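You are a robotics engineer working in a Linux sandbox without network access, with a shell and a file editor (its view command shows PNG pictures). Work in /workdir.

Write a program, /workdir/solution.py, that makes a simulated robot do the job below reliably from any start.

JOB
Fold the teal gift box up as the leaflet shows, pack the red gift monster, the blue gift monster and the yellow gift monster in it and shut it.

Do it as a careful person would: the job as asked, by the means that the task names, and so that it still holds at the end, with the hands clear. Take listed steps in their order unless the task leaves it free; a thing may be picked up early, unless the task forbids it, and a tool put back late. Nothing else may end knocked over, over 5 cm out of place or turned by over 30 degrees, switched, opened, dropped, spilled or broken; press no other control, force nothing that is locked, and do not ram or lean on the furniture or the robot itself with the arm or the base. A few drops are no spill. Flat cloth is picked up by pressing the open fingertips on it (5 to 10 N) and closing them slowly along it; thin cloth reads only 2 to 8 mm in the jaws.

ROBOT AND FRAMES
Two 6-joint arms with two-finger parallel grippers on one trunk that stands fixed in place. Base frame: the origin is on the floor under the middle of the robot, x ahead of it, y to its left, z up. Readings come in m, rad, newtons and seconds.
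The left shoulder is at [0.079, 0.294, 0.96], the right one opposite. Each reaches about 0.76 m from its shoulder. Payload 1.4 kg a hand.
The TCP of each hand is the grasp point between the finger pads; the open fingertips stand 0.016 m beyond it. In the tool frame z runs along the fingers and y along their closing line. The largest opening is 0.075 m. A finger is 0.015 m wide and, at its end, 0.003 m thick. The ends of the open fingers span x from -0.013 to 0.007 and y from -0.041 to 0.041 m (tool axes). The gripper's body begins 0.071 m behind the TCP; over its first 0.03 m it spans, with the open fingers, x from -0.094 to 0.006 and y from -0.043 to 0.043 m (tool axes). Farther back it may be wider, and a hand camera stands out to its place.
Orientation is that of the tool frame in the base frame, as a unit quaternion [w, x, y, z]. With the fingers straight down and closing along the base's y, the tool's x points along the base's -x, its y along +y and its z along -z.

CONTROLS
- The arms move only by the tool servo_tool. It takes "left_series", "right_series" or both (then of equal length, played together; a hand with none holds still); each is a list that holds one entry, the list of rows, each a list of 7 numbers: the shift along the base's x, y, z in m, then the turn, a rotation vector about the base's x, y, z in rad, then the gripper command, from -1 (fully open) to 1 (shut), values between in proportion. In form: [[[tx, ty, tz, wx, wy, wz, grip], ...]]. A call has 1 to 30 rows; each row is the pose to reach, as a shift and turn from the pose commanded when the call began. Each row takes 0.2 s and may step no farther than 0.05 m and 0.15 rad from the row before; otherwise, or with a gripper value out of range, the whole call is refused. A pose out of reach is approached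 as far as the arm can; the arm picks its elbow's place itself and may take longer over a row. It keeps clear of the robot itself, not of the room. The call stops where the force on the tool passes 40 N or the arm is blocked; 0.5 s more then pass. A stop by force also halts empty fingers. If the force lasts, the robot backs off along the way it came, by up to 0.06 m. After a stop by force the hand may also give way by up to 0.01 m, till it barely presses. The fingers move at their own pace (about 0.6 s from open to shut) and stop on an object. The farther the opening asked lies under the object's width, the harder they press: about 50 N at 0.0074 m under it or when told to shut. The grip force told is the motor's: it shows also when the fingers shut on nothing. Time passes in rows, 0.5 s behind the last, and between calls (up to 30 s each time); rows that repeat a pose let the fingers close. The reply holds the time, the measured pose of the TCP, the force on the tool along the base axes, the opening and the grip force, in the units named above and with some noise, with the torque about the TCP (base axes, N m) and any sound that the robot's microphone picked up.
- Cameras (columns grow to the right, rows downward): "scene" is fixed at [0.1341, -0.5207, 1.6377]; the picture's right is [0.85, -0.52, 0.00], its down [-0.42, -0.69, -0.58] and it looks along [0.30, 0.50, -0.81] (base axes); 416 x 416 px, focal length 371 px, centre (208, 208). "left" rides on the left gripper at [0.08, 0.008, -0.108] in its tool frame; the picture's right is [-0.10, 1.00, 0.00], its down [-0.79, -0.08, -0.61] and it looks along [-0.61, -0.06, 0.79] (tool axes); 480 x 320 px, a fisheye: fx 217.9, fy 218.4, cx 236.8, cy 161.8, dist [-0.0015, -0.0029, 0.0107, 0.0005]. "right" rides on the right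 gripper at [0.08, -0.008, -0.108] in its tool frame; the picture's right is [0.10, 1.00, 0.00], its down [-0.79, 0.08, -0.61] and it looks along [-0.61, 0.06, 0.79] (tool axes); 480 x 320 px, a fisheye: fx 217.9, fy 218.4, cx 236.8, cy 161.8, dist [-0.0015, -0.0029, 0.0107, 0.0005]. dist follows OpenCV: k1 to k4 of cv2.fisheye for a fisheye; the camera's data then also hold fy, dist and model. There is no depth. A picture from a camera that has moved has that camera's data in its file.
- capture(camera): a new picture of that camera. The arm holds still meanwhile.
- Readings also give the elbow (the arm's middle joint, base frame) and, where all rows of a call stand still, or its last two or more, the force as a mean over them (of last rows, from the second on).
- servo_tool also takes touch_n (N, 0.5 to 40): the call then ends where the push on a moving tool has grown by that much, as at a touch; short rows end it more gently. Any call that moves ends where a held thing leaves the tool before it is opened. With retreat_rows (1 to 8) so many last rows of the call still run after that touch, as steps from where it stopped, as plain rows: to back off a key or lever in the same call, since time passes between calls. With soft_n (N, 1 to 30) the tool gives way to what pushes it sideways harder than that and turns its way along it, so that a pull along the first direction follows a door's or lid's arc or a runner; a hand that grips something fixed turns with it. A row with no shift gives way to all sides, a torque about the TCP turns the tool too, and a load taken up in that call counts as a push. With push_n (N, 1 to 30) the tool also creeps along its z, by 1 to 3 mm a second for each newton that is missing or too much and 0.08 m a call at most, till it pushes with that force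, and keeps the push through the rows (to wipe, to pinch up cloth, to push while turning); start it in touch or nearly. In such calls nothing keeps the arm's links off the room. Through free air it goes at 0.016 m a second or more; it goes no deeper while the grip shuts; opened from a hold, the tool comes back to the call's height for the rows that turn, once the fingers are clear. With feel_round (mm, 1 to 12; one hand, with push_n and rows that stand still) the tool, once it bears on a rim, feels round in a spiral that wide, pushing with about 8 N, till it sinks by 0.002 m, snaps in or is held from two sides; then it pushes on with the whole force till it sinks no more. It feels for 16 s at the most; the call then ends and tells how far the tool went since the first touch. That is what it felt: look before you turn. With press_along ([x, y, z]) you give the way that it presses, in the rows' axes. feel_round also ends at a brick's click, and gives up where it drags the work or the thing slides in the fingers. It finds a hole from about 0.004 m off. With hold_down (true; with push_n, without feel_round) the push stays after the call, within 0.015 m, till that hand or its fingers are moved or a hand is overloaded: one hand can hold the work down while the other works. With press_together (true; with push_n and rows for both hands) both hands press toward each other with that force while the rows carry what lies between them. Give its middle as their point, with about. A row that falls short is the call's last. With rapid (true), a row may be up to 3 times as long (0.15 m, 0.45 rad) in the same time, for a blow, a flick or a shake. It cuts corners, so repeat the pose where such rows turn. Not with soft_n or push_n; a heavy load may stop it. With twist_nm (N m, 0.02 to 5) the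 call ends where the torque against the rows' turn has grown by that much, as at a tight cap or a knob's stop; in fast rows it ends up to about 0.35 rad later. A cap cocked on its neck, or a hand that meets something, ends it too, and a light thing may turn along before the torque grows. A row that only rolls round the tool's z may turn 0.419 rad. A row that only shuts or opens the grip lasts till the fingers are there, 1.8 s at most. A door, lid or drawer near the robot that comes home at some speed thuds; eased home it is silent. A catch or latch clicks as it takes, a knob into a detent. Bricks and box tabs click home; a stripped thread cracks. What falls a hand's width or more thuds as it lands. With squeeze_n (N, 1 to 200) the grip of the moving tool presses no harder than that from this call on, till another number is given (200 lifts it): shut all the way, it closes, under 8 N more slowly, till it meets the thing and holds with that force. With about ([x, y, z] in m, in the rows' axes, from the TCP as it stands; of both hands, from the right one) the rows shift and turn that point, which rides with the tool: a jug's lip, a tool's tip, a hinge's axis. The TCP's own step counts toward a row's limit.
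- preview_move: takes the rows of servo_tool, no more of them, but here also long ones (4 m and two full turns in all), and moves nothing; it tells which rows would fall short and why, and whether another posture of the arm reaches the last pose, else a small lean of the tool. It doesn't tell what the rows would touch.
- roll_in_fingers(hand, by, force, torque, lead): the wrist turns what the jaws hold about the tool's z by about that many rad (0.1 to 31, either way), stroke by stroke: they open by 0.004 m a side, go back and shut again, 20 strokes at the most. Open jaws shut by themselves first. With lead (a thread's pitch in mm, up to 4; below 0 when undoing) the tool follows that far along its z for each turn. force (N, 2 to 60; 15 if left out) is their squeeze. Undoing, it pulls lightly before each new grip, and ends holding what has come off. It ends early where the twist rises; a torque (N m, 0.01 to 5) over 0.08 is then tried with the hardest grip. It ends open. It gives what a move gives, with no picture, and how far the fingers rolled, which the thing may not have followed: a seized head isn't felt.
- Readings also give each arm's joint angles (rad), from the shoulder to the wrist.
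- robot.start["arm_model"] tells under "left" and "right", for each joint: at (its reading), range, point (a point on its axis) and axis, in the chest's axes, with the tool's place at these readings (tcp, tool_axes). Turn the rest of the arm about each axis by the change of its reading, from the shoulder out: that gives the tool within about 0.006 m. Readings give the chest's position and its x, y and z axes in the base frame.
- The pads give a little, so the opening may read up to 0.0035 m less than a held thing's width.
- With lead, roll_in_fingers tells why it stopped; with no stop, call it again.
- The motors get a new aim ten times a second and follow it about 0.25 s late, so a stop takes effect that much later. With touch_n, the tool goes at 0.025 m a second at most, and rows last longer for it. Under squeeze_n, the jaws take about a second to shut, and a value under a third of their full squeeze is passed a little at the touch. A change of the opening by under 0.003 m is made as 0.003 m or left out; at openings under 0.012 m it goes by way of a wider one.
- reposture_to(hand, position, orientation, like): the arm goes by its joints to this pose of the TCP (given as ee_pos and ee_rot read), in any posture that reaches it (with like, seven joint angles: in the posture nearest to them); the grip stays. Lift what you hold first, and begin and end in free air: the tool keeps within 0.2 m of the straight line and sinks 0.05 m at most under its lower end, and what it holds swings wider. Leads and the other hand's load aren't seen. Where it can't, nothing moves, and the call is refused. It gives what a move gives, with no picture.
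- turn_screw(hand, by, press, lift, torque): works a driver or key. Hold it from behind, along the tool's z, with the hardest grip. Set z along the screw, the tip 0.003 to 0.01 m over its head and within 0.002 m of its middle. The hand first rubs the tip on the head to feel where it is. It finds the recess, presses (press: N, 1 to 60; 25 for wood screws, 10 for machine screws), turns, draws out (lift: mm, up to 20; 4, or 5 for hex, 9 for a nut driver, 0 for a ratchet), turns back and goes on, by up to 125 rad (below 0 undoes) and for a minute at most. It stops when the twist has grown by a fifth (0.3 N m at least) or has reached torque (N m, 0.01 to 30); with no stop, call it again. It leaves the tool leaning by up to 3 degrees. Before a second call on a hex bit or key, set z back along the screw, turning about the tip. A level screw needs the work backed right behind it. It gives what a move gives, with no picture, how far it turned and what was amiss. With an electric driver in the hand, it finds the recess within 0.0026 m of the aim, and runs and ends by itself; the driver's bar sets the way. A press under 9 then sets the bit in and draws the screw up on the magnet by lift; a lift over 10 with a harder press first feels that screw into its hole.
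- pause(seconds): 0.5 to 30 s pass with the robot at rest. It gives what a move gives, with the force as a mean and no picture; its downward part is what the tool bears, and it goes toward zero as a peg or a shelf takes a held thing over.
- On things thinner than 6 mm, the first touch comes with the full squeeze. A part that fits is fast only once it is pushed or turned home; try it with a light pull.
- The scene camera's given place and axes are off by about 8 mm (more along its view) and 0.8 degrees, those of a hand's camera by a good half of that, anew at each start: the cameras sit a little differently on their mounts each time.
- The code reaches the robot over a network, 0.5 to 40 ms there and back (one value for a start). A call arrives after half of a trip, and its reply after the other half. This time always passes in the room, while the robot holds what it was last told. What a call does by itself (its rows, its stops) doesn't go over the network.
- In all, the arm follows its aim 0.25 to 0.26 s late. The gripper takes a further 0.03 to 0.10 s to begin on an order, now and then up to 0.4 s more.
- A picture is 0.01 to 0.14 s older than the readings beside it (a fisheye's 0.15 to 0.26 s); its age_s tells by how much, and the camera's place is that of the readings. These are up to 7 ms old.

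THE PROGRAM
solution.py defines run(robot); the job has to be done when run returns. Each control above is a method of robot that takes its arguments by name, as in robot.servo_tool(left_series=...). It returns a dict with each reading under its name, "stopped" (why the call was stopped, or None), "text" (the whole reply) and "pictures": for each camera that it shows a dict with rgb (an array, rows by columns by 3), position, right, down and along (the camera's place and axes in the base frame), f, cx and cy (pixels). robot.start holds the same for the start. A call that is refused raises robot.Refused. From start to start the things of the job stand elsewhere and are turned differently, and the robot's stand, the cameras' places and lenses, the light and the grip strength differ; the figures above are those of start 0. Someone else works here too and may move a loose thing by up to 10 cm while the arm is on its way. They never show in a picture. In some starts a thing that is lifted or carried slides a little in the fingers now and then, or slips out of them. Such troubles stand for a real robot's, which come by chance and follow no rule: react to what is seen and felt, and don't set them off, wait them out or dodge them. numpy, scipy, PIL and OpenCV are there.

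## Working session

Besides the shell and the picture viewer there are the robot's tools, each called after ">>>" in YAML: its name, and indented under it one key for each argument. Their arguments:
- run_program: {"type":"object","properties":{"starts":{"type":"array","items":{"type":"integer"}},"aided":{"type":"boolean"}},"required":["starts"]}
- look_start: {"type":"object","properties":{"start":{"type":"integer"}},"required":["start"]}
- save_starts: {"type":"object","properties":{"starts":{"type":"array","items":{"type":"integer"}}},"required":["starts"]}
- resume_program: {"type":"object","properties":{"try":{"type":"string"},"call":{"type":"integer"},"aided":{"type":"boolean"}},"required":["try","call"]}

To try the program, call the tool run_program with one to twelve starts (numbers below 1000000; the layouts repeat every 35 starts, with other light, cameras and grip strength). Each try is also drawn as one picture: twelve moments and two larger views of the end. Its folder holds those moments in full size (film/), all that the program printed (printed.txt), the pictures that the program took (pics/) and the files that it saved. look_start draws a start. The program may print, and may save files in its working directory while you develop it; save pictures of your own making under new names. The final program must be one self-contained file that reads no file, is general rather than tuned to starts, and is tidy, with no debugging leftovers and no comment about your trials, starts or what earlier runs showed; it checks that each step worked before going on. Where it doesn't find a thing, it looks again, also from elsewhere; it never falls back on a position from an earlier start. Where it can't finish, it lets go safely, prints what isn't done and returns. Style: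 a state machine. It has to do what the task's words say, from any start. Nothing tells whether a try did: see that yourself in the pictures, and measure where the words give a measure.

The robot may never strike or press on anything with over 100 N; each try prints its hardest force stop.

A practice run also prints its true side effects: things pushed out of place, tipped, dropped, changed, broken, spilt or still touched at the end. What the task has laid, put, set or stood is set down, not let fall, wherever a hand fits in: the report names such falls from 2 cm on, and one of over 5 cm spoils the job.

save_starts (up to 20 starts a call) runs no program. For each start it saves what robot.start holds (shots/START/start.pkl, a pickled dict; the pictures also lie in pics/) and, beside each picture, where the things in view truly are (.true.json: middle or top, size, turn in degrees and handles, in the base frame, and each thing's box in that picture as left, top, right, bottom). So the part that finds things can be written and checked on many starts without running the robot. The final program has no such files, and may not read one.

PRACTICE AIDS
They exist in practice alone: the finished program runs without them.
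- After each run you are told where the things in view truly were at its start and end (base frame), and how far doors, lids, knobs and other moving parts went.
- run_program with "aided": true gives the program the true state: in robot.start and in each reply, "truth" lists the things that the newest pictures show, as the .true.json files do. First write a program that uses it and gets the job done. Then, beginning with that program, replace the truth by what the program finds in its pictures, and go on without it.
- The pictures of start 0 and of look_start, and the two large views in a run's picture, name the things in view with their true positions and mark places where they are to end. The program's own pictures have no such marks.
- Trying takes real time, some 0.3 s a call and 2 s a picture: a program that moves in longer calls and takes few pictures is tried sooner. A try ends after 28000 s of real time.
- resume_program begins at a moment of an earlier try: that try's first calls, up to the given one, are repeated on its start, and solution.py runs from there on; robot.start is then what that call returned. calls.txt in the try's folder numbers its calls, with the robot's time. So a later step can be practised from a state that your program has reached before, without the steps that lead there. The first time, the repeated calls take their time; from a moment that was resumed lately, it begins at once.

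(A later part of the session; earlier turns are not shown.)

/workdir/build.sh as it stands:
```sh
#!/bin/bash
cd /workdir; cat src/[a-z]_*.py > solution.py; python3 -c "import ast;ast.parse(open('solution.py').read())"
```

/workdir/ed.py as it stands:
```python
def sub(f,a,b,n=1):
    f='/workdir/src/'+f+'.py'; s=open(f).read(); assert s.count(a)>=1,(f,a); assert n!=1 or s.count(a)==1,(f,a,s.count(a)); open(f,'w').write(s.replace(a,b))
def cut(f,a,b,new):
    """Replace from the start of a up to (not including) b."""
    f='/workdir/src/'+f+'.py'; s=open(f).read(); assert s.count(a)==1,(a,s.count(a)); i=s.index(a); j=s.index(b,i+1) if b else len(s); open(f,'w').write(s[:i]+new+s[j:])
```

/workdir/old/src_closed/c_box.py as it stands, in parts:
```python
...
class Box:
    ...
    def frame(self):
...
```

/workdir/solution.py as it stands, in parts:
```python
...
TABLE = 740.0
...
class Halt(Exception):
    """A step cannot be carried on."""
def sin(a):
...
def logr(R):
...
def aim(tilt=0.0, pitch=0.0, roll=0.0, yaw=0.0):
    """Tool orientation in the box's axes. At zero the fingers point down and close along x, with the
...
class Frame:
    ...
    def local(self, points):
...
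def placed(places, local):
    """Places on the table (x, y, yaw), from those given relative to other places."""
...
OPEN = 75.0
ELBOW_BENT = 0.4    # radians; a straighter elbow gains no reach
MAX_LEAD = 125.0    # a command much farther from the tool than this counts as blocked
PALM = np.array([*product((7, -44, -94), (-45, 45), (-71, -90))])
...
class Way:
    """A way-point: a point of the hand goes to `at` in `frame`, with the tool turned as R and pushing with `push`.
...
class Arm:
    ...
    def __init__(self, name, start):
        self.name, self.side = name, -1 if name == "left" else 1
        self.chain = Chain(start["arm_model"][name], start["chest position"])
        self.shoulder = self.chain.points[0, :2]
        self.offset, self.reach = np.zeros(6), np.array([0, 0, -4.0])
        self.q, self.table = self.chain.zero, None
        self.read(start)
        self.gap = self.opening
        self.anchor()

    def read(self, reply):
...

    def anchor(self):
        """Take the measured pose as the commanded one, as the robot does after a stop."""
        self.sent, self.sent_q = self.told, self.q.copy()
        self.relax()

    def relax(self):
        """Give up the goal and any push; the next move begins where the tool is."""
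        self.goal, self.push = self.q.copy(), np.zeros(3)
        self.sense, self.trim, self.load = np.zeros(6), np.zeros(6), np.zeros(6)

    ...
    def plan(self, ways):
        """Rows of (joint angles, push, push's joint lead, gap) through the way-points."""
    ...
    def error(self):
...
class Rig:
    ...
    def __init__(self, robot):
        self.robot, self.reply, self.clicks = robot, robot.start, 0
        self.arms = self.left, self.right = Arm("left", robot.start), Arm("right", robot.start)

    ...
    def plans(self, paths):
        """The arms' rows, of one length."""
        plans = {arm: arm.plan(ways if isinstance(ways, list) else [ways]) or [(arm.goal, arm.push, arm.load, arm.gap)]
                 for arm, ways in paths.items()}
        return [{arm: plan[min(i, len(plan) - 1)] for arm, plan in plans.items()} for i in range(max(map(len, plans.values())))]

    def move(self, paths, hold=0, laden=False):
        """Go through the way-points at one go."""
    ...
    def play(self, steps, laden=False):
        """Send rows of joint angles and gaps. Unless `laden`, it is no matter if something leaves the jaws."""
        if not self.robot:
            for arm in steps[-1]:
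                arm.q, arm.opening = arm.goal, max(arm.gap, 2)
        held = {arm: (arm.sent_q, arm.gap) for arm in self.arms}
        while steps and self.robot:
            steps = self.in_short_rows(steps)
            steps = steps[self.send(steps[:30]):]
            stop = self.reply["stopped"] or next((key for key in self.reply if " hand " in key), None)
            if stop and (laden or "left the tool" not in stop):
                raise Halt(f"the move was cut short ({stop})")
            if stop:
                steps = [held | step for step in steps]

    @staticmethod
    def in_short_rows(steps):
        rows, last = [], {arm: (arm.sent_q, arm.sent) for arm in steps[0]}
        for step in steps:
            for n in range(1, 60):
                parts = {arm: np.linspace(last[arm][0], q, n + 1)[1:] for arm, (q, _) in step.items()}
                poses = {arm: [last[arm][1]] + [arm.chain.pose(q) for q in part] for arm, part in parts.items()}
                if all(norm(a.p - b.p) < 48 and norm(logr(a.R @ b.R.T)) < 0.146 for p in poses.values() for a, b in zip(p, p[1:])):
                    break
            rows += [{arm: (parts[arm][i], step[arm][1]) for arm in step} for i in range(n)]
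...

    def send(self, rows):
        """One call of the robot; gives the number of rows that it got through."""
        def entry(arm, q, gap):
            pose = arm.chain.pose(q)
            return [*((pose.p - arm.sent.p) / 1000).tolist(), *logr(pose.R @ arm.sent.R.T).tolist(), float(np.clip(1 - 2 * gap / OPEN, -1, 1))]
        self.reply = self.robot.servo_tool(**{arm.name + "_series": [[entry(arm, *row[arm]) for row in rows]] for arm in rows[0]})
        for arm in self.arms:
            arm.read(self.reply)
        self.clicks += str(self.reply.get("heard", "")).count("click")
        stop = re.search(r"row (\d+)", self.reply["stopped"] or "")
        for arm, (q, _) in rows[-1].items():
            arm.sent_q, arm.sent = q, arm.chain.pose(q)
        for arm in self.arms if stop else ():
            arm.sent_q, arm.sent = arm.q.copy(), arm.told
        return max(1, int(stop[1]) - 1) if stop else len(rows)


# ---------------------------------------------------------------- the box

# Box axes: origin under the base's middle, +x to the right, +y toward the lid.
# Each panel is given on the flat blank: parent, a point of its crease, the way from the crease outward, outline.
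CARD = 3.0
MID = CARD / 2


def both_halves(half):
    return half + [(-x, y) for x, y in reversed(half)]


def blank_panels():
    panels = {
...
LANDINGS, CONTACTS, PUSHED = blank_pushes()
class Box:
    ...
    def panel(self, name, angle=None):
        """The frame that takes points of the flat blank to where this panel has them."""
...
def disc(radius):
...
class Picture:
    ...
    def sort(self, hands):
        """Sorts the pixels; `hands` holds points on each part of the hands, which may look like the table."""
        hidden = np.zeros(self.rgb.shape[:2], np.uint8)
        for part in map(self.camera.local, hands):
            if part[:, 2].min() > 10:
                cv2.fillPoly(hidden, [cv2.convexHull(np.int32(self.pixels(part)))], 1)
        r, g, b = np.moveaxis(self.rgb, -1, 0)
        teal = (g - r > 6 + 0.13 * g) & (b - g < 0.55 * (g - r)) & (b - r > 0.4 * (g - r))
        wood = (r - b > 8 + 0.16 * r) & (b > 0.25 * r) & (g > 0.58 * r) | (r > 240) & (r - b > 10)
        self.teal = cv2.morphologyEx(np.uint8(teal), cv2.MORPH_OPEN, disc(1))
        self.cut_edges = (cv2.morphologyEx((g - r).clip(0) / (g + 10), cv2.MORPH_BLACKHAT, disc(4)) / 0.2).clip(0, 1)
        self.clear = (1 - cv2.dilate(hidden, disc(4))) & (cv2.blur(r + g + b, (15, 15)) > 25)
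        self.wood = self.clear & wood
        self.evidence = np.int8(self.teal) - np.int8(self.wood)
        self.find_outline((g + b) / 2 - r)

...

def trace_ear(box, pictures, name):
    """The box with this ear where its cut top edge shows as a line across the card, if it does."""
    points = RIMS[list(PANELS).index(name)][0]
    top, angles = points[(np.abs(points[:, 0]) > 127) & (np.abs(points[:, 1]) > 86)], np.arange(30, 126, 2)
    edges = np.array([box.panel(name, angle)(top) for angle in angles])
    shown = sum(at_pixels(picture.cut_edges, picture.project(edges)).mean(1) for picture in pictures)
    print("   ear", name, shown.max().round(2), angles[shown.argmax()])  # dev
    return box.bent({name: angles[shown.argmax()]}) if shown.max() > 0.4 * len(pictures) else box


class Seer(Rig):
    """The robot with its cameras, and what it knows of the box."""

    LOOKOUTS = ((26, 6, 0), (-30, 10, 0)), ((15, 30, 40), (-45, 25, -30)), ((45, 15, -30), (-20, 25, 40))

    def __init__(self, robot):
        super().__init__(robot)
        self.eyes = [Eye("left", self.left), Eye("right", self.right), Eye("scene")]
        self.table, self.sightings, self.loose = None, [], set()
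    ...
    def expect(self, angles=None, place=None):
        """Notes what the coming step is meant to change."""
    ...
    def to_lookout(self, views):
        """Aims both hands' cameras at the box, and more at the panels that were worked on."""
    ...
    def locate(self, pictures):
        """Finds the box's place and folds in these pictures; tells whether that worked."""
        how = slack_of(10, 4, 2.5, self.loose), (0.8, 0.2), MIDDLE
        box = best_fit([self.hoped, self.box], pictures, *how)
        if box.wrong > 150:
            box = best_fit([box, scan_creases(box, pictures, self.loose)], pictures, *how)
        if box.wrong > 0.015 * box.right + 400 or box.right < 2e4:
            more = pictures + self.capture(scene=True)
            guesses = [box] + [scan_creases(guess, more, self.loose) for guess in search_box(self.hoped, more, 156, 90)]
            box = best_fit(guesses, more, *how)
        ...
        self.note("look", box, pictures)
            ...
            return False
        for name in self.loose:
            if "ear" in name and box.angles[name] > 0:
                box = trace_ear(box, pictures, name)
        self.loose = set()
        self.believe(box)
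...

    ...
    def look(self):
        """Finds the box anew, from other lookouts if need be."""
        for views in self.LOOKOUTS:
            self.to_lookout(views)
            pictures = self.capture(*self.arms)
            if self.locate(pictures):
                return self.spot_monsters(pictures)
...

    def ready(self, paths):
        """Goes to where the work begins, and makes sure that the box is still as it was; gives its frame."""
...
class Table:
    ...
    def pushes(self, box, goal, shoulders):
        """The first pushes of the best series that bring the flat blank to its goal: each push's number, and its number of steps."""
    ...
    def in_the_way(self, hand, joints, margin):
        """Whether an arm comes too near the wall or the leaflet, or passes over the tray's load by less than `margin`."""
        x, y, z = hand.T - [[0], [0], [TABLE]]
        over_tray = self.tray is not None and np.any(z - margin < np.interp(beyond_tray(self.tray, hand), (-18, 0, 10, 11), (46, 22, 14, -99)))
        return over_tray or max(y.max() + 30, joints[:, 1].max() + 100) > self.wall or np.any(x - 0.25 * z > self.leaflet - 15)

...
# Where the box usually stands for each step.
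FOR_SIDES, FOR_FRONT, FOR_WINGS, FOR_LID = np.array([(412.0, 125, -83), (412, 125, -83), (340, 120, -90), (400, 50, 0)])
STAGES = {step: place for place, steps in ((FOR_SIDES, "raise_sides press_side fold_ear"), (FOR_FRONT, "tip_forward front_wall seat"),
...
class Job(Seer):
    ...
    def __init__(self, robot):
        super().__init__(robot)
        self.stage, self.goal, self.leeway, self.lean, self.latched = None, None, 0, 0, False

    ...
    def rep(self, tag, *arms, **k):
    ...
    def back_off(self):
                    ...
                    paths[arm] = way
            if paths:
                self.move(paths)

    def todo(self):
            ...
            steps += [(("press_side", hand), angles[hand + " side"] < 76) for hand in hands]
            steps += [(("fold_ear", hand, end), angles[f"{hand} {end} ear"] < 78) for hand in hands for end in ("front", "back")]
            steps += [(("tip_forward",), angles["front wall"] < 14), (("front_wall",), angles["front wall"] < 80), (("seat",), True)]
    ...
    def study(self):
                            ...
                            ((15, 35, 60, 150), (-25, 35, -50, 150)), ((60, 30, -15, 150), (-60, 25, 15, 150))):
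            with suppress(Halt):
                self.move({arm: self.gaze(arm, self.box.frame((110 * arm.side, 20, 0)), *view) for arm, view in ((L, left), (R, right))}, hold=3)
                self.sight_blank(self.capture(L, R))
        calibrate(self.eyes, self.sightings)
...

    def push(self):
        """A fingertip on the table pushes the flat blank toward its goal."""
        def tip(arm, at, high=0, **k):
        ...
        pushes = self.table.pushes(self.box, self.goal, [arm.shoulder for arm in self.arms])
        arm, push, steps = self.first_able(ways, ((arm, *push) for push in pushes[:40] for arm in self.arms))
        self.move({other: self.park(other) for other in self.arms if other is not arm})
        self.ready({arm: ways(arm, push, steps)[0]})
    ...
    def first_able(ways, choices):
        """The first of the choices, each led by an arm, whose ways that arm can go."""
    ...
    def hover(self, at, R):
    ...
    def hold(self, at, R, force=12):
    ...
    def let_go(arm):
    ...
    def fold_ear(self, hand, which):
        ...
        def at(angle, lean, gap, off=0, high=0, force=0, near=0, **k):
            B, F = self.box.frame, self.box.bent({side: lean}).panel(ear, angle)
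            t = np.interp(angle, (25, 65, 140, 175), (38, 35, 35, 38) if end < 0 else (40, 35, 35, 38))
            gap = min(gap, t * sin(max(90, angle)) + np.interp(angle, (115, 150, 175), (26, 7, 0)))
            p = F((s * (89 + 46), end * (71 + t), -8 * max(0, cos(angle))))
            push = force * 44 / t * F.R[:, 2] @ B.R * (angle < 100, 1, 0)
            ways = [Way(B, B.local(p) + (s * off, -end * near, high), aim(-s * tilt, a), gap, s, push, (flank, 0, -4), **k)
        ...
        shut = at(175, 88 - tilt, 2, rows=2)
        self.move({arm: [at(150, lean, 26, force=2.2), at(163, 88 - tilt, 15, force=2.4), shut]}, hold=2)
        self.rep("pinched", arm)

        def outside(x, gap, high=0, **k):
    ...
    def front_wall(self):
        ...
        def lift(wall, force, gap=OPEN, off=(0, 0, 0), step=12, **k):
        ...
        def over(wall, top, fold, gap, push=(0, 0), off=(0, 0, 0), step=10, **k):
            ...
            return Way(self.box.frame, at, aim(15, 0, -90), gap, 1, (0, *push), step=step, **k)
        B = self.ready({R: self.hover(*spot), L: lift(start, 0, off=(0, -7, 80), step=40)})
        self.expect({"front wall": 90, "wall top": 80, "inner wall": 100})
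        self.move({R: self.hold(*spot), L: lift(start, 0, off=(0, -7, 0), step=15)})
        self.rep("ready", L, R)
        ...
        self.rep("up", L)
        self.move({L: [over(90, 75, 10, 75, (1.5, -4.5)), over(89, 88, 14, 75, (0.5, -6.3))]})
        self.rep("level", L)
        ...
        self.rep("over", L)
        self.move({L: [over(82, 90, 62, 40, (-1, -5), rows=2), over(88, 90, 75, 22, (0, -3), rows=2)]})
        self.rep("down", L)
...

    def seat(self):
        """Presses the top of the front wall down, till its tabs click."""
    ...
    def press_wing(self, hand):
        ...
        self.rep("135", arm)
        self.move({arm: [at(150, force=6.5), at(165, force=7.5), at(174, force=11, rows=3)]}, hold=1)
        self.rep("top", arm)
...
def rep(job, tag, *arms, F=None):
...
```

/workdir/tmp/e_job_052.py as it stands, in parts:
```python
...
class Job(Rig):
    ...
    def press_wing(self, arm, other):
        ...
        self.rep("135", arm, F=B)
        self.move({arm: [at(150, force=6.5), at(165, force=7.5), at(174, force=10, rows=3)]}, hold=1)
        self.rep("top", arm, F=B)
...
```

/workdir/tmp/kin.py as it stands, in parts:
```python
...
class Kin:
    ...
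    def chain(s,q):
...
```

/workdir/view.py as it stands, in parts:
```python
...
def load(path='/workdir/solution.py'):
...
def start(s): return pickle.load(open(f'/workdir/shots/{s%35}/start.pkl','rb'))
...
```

```bash
cd /workdir; cat > tmp/x.py <<'E'
import sys,pickle,numpy as np
sys.path.insert(0,'/workdir'); from view import *
log={e['n']:e for e in pickle.load(open('/workdir/runs/079_start18/log.pkl','rb'))}
for n in 34,35,36,37,38,39,41:
    e=log[n]; print(n,e['call'],np.round(e['r']['right_ee_pos'],3),np.round(e['r']['right_joint angles'],2),np.round(e['arms']['right']['goal'],2))
st=start(18); print(st['arm_model']['right']['range'])
E
python3 tmp/x.py; sed -n '/== study/,/== raise/p' runs/079_start18/out.txt | cut -c1-160 | head; cat dry.py | head -50
```

```text
34 servo_tool [ 0.328 -0.266  0.954] [0.12 0.15 0.   1.77 1.21 1.6  0.14] [0.12 0.16 1.76 1.2  1.59 0.14]
35 servo_tool [0.374 0.057 0.921] [0.69 0.51 0.   1.52 0.64 1.3  0.83] [0.68 0.49 1.53 0.63 1.29 0.82]
36 capture [0.374 0.057 0.921] [0.69 0.51 0.   1.52 0.64 1.3  0.83] [0.68 0.49 1.53 0.63 1.29 0.82]
37 capture [0.374 0.057 0.921] [0.69 0.51 0.   1.52 0.64 1.3  0.83] [0.68 0.49 1.53 0.63 1.29 0.82]
38 servo_tool [0.349 0.012 0.789] [ 0.66  0.56  0.    2.45 -0.77  1.38  1.06] [ 0.66  0.57  2.47 -0.93  1.4   1.08]
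39 servo_tool [0.426 0.032 0.87 ] [ 0.75  0.87  0.    1.    1.02  1.49 -0.43] [ 0.73  0.88  0.95  1.05  1.45 -0.44]
41 capture [0.426 0.032 0.87 ] [ 0.75  0.87  0.    1.    1.02  1.49 -0.43] [ 0.73  0.88  0.95  1.05  1.45 -0.44]
[[-2.58309, 3.01942], [-1.53589, 2.05949], [0.0, 0.0], [0.03491, 3.05433], [-1.53589, 1.53589], [0.03491, 3.10669], [-2.05949, 2.05949]]
== study after call 37 t=64.0
   ODD 38 stopped in row 8 (right hand): the force on the tool passed its limit at 40 N (the readings are from after the stop); the commanded pose is now the me
 41 SIGHT [ 14.9 -12.6  -2.8] 127502 84  | 
 44 SIGHT [ 16.8 -15.9  -2.7] 130761 269  | 
 47 SIGHT [ 17.5 -15.7  -2.5] 103719 73  | 
 50 SIGHT [ 20.4 -13.9  -2.4] 49236 68  | 
    [  43.3   -3.    -4.7 -100.8    5.1   16.3    0.4   -4.7   -3.9   -2.6    1.1    1.5]
    [-56.6  11.7   0.2  14.2 -21.4 -73.6   0.2  -2.5  -2.2  -2.6   8.4  -0.1]
    [ 0.   0.   0.   0.   0.   0.   1.7  6.3 -1.  -7.5  1.9 48.6]
    chi [[4, 2, 0], [1, 1, 0], [2, 1, 0], [3, 1, 1], [5, 1, 0], [4, 9], [1, 4], [2, 1], [5, 1]]
"""Dry run of the whole machine: ideal arms, every step works."""
import sys,os,io,contextlib; sys.path[:0]=['/workdir','/workdir/tmp']
from view import *
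from layouts import layout
from scipy.spatial import cKDTree
from functools import lru_cache
def skin(P,d=9):
    h=ConvexHull(P); out=[]
    for a,b,c in P[h.simplices]:
        n=int(max(S.norm(a-b),S.norm(a-c),S.norm(b-c))/d)+1
        out+=[a+(b-a)*i/n+(c-a)*j/n for i in range(n+1) for j in range(n+1-i)]
    out=np.array(out); return out[np.unique(np.round(out/6),axis=0,return_index=True)[1]]
@lru_cache(None)
def hand_pts(g): return np.vstack([skin(p) for p in hand_parts(g)])
def flat(poly):
    p=np.array(poly,np.float32); G=np.stack(np.meshgrid(*[np.linspace(a,b,int((b-a)/6)+2) for a,b in zip(p.min(0),p.max(0))]),-1).reshape(-1,2)
    G=G[[cv2.pointPolygonTest(p,(float(x),float(y)),True)>-0.5 for x,y in G]]; return np.c_[G,np.full(len(G),1.5)]
FL={n:flat(p[3]) for n,p in S.PANELS.items()}
EDGE={0:335,7:325,9:155,15:180,23:240,26:110,33:240,6:250,17:250,27:250}
class Fake:
    Refused=Exception
    def __init__(s,n): s.start=start(n); s.frames=[]; s.rows=0; s.near={}
    def capture(s,**k): return {}
    def state(s): return ''
def table_of(n):
    l=layout(n); T=S.Table.__new__(S.Table); T.tray=np.r_[l['tray'].mean(0),l['yaw']+90]; T.edge=EDGE.get(n,min(190,S.Box(*l['box']).rim()[:,0].min()-5)); T.leaflet=T.edge+570; T.wall=l['tray'][:,1].max()+770
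    return T
def dry(n,first=None,box=None,setup=None,until=None,check=True,jitter=(0,0,0)):
    f=Fake(n); job=S.Job(f); l=layout(n); f.job=job; job.box=job.hoped=box or S.Box(*l['box']); job.table=table_of(n); job.left.room=job.table.wall-110
    job.sightings=[] if first else [[job.box]]; f.transit=False; f.state='start'; job.clicks=2; f.M=l['M'].copy(); f.log=[]
    def near(k,d):
        if d<f.near.get(k,(1e9,))[0]: f.near[k]=(round(d),f.state,f.frames[-1][0] if f.frames else '')
    def send(rows):
        for a,p in rows[-1].items(): a.sent_q=p[0]; a.sent=a.chain.pose(p[0]); a.q=a.goal.copy(); a.before=a.q; a.opening=max(a.gap,2)
        f.rows+=len(rows)+2.5; job.reply=f.start|dict(stopped=None,right_finger_force=12); return len(rows)
    def rep(tag,*a,**k): f.frames.append((tag,[(a.pose(),a.gap) for a in job.arms],job.box,[a.chain.links(a.q)[1][[1,2,3,4,5]] for a in job.arms],f.state))
    def plans(paths,old=job.plans):
        st=old(paths)
        if not check: return st
        tree=cKDTree(np.vstack([f.transit.panel(k)(p) for k,p in FL.items()])) if f.transit else None
        for i,step in enumerate(st):
            H=[(a.pose(step[a][0]),step[a][3]) if a in step else (a.pose(a.goal),a.gap) for a in job.arms]; P=[F(hand_pts(round(g/15)*15)) for F,g in H]
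            if S.norm(H[0][0].p-H[1][0].p)<300: near('hands',cKDTree(P[0][::2]).query(P[1][::2],distance_upper_bound=60)[0].min())
            for a,p in zip(job.arms,P):
                if a not in step: continue
                if tree and i>0: near('box '+f.state.split()[0]+f.kind,tree.query(p,distance_upper_bound=40)[0].min())
                if not f.state.startswith('pack') and len(f.M): near('toy',(S.norm((np.abs(p[:,None]-f.M)-(15,15,8)).clip(0))-10).min())
                near('leaflet',job.table.leaflet-(p[:,0]-0.3*(p[:,2]-740)).max()); near('wall',job.table.wall-max(p[:,1].max(),a.chain.links(step[a][0])[1][:,1].max()+50))
        return st
    def look():
```

```bash
cd /workdir; cp -r src old/src_080; cat > tmp/e1.py <<'E'
import sys; sys.path.insert(0,'/workdir')
from ed import *
sub('b_arm','MAX_LEAD = 125.0','MAX_LEAD = 115.0')
sub('b_arm','self.robot, self.reply, self.clicks = robot, robot.start, 0','self.robot, self.reply, self.clicks, self.astray = robot, robot.start, 0, False')
cut('b_arm','        held = {arm: (arm.sent_q, arm.gap) for arm in self.arms}','    @staticmethod\n    def in_short_rows','''        held = {arm: (arm.sent_q, arm.gap) for arm in self.arms}
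        while steps and self.robot:
            steps = self.in_short_rows(steps)
            stop = self.send(steps[:30])
            if stop and (laden or "left the tool" not in stop):
                raise Halt(f"the move was cut short ({stop})")
            steps = [held | step for step in steps[max(1, int(re.search(r"row (\\d+)", stop)[1]) - 1):]] if stop else steps[30:]

''')
cut('b_arm','    def send(self, rows):',None,'''    def send(self, rows):
        """One call of the robot; tells why it was stopped or fell short, if it did."""
        def entry(arm, q, gap):
            pose = arm.chain.pose(q)
            return [*((pose.p - arm.sent.p) / 1000).tolist(), *logr(pose.R @ arm.sent.R.T).tolist(), float(np.clip(1 - 2 * gap / OPEN, -1, 1))]
        self.take(self.robot.servo_tool(**{arm.name + "_series": [[entry(arm, *row[arm]) for row in rows]] for arm in rows[0]}))
        for arm, (q, _) in rows[-1].items():
            arm.sent_q, arm.sent = q, arm.chain.pose(q)
        short = {arm: key for arm in self.arms for key in self.reply if key.startswith(arm.name + " hand")}
        for arm in self.arms if self.reply["stopped"] else short:
            arm.sent_q, arm.sent, self.astray = arm.q.copy(), arm.told, True
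        return self.reply["stopped"] or ", ".join(short.values())

    def take(self, reply):
        self.reply = reply
        self.clicks += str(reply.get("heard", "")).count("click")
        for arm in self.arms:
            arm.read(reply)

    def resync(self):
        """After a cut-short move the pose that the robot is holding is only roughly known. This sets it anew, in free air."""
        with suppress(self.robot.Refused):
            for arm in self.arms if self.astray else ():
                x, y, z, w = Rotation.from_matrix(arm.chain.pose(arm.q).R).as_quat().tolist()
                q, pose = arm.q, arm.chain.pose(arm.q)
                self.take(self.robot.reposture_to(hand=arm.name, position=(pose.p / 1000).tolist(), orientation=[w, x, y, z], like=np.insert(q, 2, 0).tolist()))
                arm.sent_q, arm.sent = q, pose
                arm.relax()
            self.astray = False
''')
sub('b_arm','''                x, y, z, w = Rotation.from_matrix(arm.chain.pose(arm.q).R).as_quat().tolist()
                q, pose = arm.q, arm.chain.pose(arm.q)
''','''                q, pose = arm.q, arm.chain.pose(arm.q)
                x, y, z, w = Rotation.from_matrix(pose.R).as_quat().tolist()
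''')
sub('b_arm','''        self.gap = self.opening
        self.anchor()
''','''        self.gap, self.sent, self.sent_q = self.opening, self.told, self.q
        self.relax()
''')
cut('b_arm','    def anchor(self):','    def relax(self):','')
sub('e_eyes','''        for views in self.LOOKOUTS:
            self.to_lookout(views)
''','''        for views in self.LOOKOUTS:
            self.resync()
            self.to_lookout(views)
''')
cut('e_eyes','def trace_ear(','class Seer','')
sub('e_eyes','''        for name in self.loose:
            if "ear" in name and box.angles[name] > 0:
                box = trace_ear(box, pictures, name)
''','')
sub('d_sight','''        self.cut_edges = (cv2.morphologyEx((g - r).clip(0) / (g + 10), cv2.MORPH_BLACKHAT, disc(4)) / 0.2).clip(0, 1)
''','')
sub('f_table','''"""Whether an arm comes too near the wall or the leaflet, or passes over the tray's load by less than `margin`."""''','''"""Whether an arm comes too near the wall or the leaflet, or passes over the table or the tray's load by less than `margin`."""''')
sub('f_table','''        return over_tray or max(''','''        low = z.min() < margin + 15 * np.sign(margin) - 10 * (margin <= 0) or joints[:, 2].min() < TABLE + 60
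        return over_tray or low or max(''')
sub('f_table','low = z.min() < margin + 15 * np.sign(margin) - 10 * (margin <= 0) or','low = margin > 0 and z.min() < margin + 15 or')
sub('g_job','''            if paths:
                self.move(paths)
''','''            with suppress(Halt):
                self.move(paths)
''')
sub('b_arm','''        plans = {arm: arm.plan(''','''        plans = {arm: arm.plan(''')
sub('b_arm','for i in range(max(map(len, plans.values())))]','for i in range(max(map(len, plans.values()), default=0))]')
sub('b_arm','''        if not self.robot:
            for arm in steps[-1]:''','''        if steps and not self.robot:
            for arm in steps[-1]:''')
sub('g_job','np.array([(412.0, 125, -83), (412, 125, -83),','np.array([(428.0, 125, -83), (428, 125, -83),')
sub('g_job','self.stage, self.goal, self.leeway, self.lean, self.latched = None, None, 0, 0, False','self.stage, self.goal, self.leeway, self.lean, self.latched, self.tucked = None, None, 0, 0, False, frozenset()')
sub('g_job','''(("fold_ear", hand, end), angles[f"{hand} {end} ear"] < 78) for''','''(("fold_ear", hand, end), (hand, end) not in self.tucked) for''')
sub('g_job','''        arm, push, steps = self.first_able(ways, ((arm, *push) for push in pushes[:40] for arm in self.arms))
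''','''        arm, push, steps = self.first_able(ways, ((arm, push, steps) for push, steps in pushes[:40] for arm in self.nearest(placed(self.box.place, LANDINGS[push]))))
''')
sub('g_job','''    def push(self):
''','''    def nearest(self, point):
        """The arms, the one on this point's side first."""
        return self.arms[::1 if point[1] > 0 else -1]

    def push(self):
''')
# ears
sub('g_job','''            t = np.interp(angle, (25, 65, 140, 175), (38, 35, 35, 38) if end < 0 else (40, 35, 35, 38))
            gap = min(gap, t * sin(max(90, angle)) + np.interp(angle, (115, 150, 175), (26, 7, 0)))
''','''            t = np.interp(angle, (25, 65, 140, 175), (38, 35, 35, 38) if end < 0 else (40, 35, 35, 38))
            gap = min(gap, t * sin(max(90, angle)) + np.interp(angle, (135, 155, 175), (32, 10, 0)))
            off = off + (end < 0) * np.interp(angle, (0, 30, 75, 120), (0, 9, 9, 0))
''')
sub('g_job','''        self.move({arm: [at(150, lean, 26, force=2.2), at(163, 88 - tilt, 15, force=2.4), shut]}, hold=2)
        self.rep("pinched", arm)
''','''        self.move({arm: [at(143, lean, 45, force=2.1), at(150, lean, 30, force=2.2), at(163, 88 - tilt, 15, force=2.4), shut]}, hold=2)
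        self.rep("pinched", arm)
        if not self.robot or 4 < arm.opening < 9 and abs(arm.error() @ B.R[:, 1]) < 11:
            self.tucked |= {(hand, which)}
        else:
            self.expect({ear: 30})
''')
sub('g_job','at(174, force=11, rows=3)','at(174, force=10, rows=3)')
# front wall
cut('g_job','        self.move({L: [over(82, 90, 62, 40, (-1, -5), rows=2)','    def seat(self):','''
        def pinch(gap, z, down=0, y=-70.5, **k):
            return Way(B, (-10, y, z), aim(15, 0, -90), gap, push=(0, 0, -down), **k)
        self.move({L: over(82, 90, 60, 45, (-1, -5), rows=2)})
        for down in 3, 5, 8:
            self.move({L: [pinch(30, 5, down, -63, rows=3, stay=1), pinch(12, 5, 1, rows=2), pinch(0, 5, rows=2)]}, hold=3)
            self.rep(f"pinched {down}", L)
            if L.opening < 9.3:
                break
        self.move({L: [pinch(11, 5, rows=2, stay=2), pinch(15, 5, stay=2)]})
        self.rep("eased", L)
        self.move({L: [pinch(40, 5, stay=2), pinch(40, 80)]})
        self.move({R: self.let_go(R)})

''')
sub('g_job','''        B = self.ready({R: self.hover(*spot), L: lift(start, 0, off=(0, -7, 80), step=40)})
        self.expect({"front wall": 90, "wall top": 80, "inner wall": 100})
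''','''
        def prop(wall, force=0, gap=OPEN, off=(0, 0, 0), **k):
            at = self.box.frame.local(self.box.panel("front wall", wall)((-10, -110, 0))) + off
            return Way(self.box.frame, at, aim(15, 25, -90), gap, -1, (0, force, 0), **k)
        curled = self.box.angles["wall top"] + self.box.angles["inner wall"] > 45
        B = self.ready({R: self.hover(*spot), L: prop(start, off=(0, -22, 70)) if curled else lift(start, 0, off=(0, -7, 80), step=40)})
        self.expect({"front wall": 90, "wall top": 80, "inner wall": 100})
''')
cut('g_job','''        self.move({R: self.hold(*spot), L: lift(start, 0, off=(0, -7, 0), step=15)})''','''        self.move({L: [over(90, 75, 10, 75, (1.5, -4.5))''','''        if curled:
            self.move({R: self.hold(*spot), L: prop(start, off=(0, -22, 0), step=15)})
            self.rep("ready", L, R)
            self.move({L: [prop(start, off=(0, -8, 0), step=10), prop(70, 2, step=8), prop(90, 5.5, step=6, stay=1), prop(90, 5.5, 45, rows=3)]})
            self.rep("propped", L)
            self.move({L: [over(90, 65, 25, 45, (4, -3), turn=5), over(89, 88, 25, 75, (0.5, -6.3), rows=3)]})
        else:
            self.move({R: self.hold(*spot), L: lift(start, 0, off=(0, -7, 0), step=15)})
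            self.rep("ready", L, R)
            self.move({L: [lift(start, 0.5, off=(0, 2, 0), stay=1), lift(30, 1), lift(40, 1.1), lift(50, 1.3), lift(60, 1.5), lift(72, 1.7, 60),
                           lift(85, 2, 45), lift(90, 3, 45, stay=1)]})
            self.rep("first", L)
            self.move({L: [lift(70, 1.2, 40), lift(55, 0.5, 40), lift(42, 0, 40, (0, -10, 0)), lift(42, 0, 40, (0, -10, 40), stay=1),
                           over(40, 0, 0, 0, off=(0, -10, 30), stay=1), over(40, 0, 0, 0, off=(0, -10, -3), step=15)]})
            self.rep("second", L)
            self.move({L: [over(41, 0, 0, 0, (0.6, 0), (0, 2, -3), stay=1), over(50, 2, 1, 0, (0.9, 0), (0, 1, -2)), over(60, 3, 2, 0, (1.2, 0)),
                           over(76, 4, 4, 15, (1.7, 0)), over(90, 8, 7, 40, (3.2, -1))]})
            self.rep("upright", L)
            self.move({L: [over(91, 18, 13, 55, (5, -3)), over(91, 36, 12, 70, (4, -3.6)), over(91, 55, 11, 75, (2.8, -4))]})
            self.rep("up", L)
    ''')
E
python3 tmp/e1.py && sh build.sh && sed -n '/def front_wall/,/def seat/p' solution.py | tail -42 && python3 -c "import solution"; cat tmp/t.py
```

```text
        curled = self.box.angles["wall top"] + self.box.angles["inner wall"] > 45
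        B = self.ready({R: self.hover(*spot), L: prop(start, off=(0, -22, 70)) if curled else lift(start, 0, off=(0, -7, 80), step=40)})
        self.expect({"front wall": 90, "wall top": 80, "inner wall": 100})
        if curled:
            self.move({R: self.hold(*spot), L: prop(start, off=(0, -22, 0), step=15)})
            self.rep("ready", L, R)
            self.move({L: [prop(start, off=(0, -8, 0), step=10), prop(70, 2, step=8), prop(90, 5.5, step=6, stay=1), prop(90, 5.5, 45, rows=3)]})
            self.rep("propped", L)
            self.move({L: [over(90, 65, 25, 45, (4, -3), turn=5), over(89, 88, 25, 75, (0.5, -6.3), rows=3)]})
        else:
            self.move({R: self.hold(*spot), L: lift(start, 0, off=(0, -7, 0), step=15)})
            self.rep("ready", L, R)
            self.move({L: [lift(start, 0.5, off=(0, 2, 0), stay=1), lift(30, 1), lift(40, 1.1), lift(50, 1.3), lift(60, 1.5), lift(72, 1.7, 60),
                           lift(85, 2, 45), lift(90, 3, 45, stay=1)]})
            self.rep("first", L)
            self.move({L: [lift(70, 1.2, 40), lift(55, 0.5, 40), lift(42, 0, 40, (0, -10, 0)), lift(42, 0, 40, (0, -10, 40), stay=1),
                           over(40, 0, 0, 0, off=(0, -10, 30), stay=1), over(40, 0, 0, 0, off=(0, -10, -3), step=15)]})
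            self.rep("second", L)
            self.move({L: [over(41, 0, 0, 0, (0.6, 0), (0, 2, -3), stay=1), over(50, 2, 1, 0, (0.9, 0), (0, 1, -2)), over(60, 3, 2, 0, (1.2, 0)),
                           over(76, 4, 4, 15, (1.7, 0)), over(90, 8, 7, 40, (3.2, -1))]})
            self.rep("upright", L)
            self.move({L: [over(91, 18, 13, 55, (5, -3)), over(91, 36, 12, 70, (4, -3.6)), over(91, 55, 11, 75, (2.8, -4))]})
            self.rep("up", L)
            self.move({L: [over(90, 75, 10, 75, (1.5, -4.5)), over(89, 88, 14, 75, (0.5, -6.3))]})
        self.rep("level", L)
        self.move({L: [over(85, 90, 32, 75, (-0.8, -7.2)), over(78, 90, 52, 65, (-1.5, -6.3))]})
        self.rep("over", L)

        def pinch(gap, z, down=0, y=-70.5, **k):
            return Way(B, (-10, y, z), aim(15, 0, -90), gap, push=(0, 0, -down), **k)
        self.move({L: over(82, 90, 60, 45, (-1, -5), rows=2)})
        for down in 3, 5, 8:
            self.move({L: [pinch(30, 5, down, -63, rows=3, stay=1), pinch(12, 5, 1, rows=2), pinch(0, 5, rows=2)]}, hold=3)
            self.rep(f"pinched {down}", L)
            if L.opening < 9.3:
                break
        self.move({L: [pinch(11, 5, rows=2, stay=2), pinch(15, 5, stay=2)]})
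        self.rep("eased", L)
        self.move({L: [pinch(40, 5, stay=2), pinch(40, 80)]})
        self.move({R: self.let_go(R)})

    def seat(self):
import sys,time; sys.path.insert(0,'/workdir')
from dry import *
from collections import Counter
E9={f'{h} {e} ear':92 for h in ('left','right') for e in ('front','back')}|{'left side':88,'right side':88}
F9=E9|{'front wall':90,'wall top':82,'inner wall':97}; W9=F9|{'left lid wing':94,'right lid wing':94}
def mk(n,ang,lat):
    j=S.Job(Fake(n)); j.robot=None; j.table=j.left.table=j.right.table=table_of(n); j.latched=lat; j.box=j.hoped=S.Box(400,150,-85,ang); j.to_lookout(j.LOOKOUTS[0]); return j
if __name__=='__main__':
  for n in map(int,sys.argv[1:]):
    out=[]
    for ang,lat in (({},False),(E9,False),(F9,True),(W9,True)):
        j=mk(n,ang,lat); t=time.time(); S.WHY.clear()
        try: p=j.best_place().round().astype(int).tolist()
        except S.Halt: p=Counter((s,w[:30]) for s,w in S.WHY).most_common(3)
        out.append(f'{p} {time.time()-t:.0f}s')
    print(n,j.table.edge.__round__(),*out,flush=True)
```

```bash
cd /workdir; cat > tmp/e2.py <<'E'
import sys; sys.path.insert(0,'/workdir')
from ed import *
sub('g_job','''        for down in 3, 5, 8:
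''','''        for down in 3, 5, 8:
            if self.robot and self.st in (22,) and not curled: self.move({L: pinch(22, 15, 2, -63, rows=3)}); self.move({L: [pinch(60, 20, rows=3), pinch(60, 80)]}); return self.move({R: self.let_go(R)})  # dev
''')
E
python3 tmp/e2.py; sed -i 's/j.latched=lat;/j.latched=lat; j.tucked=frozenset((h,e) for h in ("left","right") for e in ("front","back") if ang);/' tmp/t.py; sh build.sh; timeout 500 python3 tmp/t.py 4 7 22 26 0
```

```text
4 185 [413, 130, -83] 2s [413, 130, -83] 1s [340, 125, -90] 1s [400, 55, 0] 1s
7 325 [428, 130, -83] 2s [473, 130, -83] 5s [370, 170, -90] 12s [430, 70, 0] 4s
22 172 [413, 130, -83] 2s [413, 130, -83] 1s [340, 125, -90] 1s [400, 55, 0] 1s
26 110 [368, 130, -93] 16s [398, 130, -43] 1s [340, 125, -90] 1s [400, 55, 0] 1s
0 335 [428, 160, -83] 9s [473, 160, -93] 4s [((('press_wing', 'left'), 'the right hand cannot reach [5'), 163), ((('raise_wing', 'left'), 'the right hand cannot reach [4'), 40), ((('raise_wing', 'right'), 'the right arm would come too n'), 29)] 25s [430, 70, 0] 1s
```

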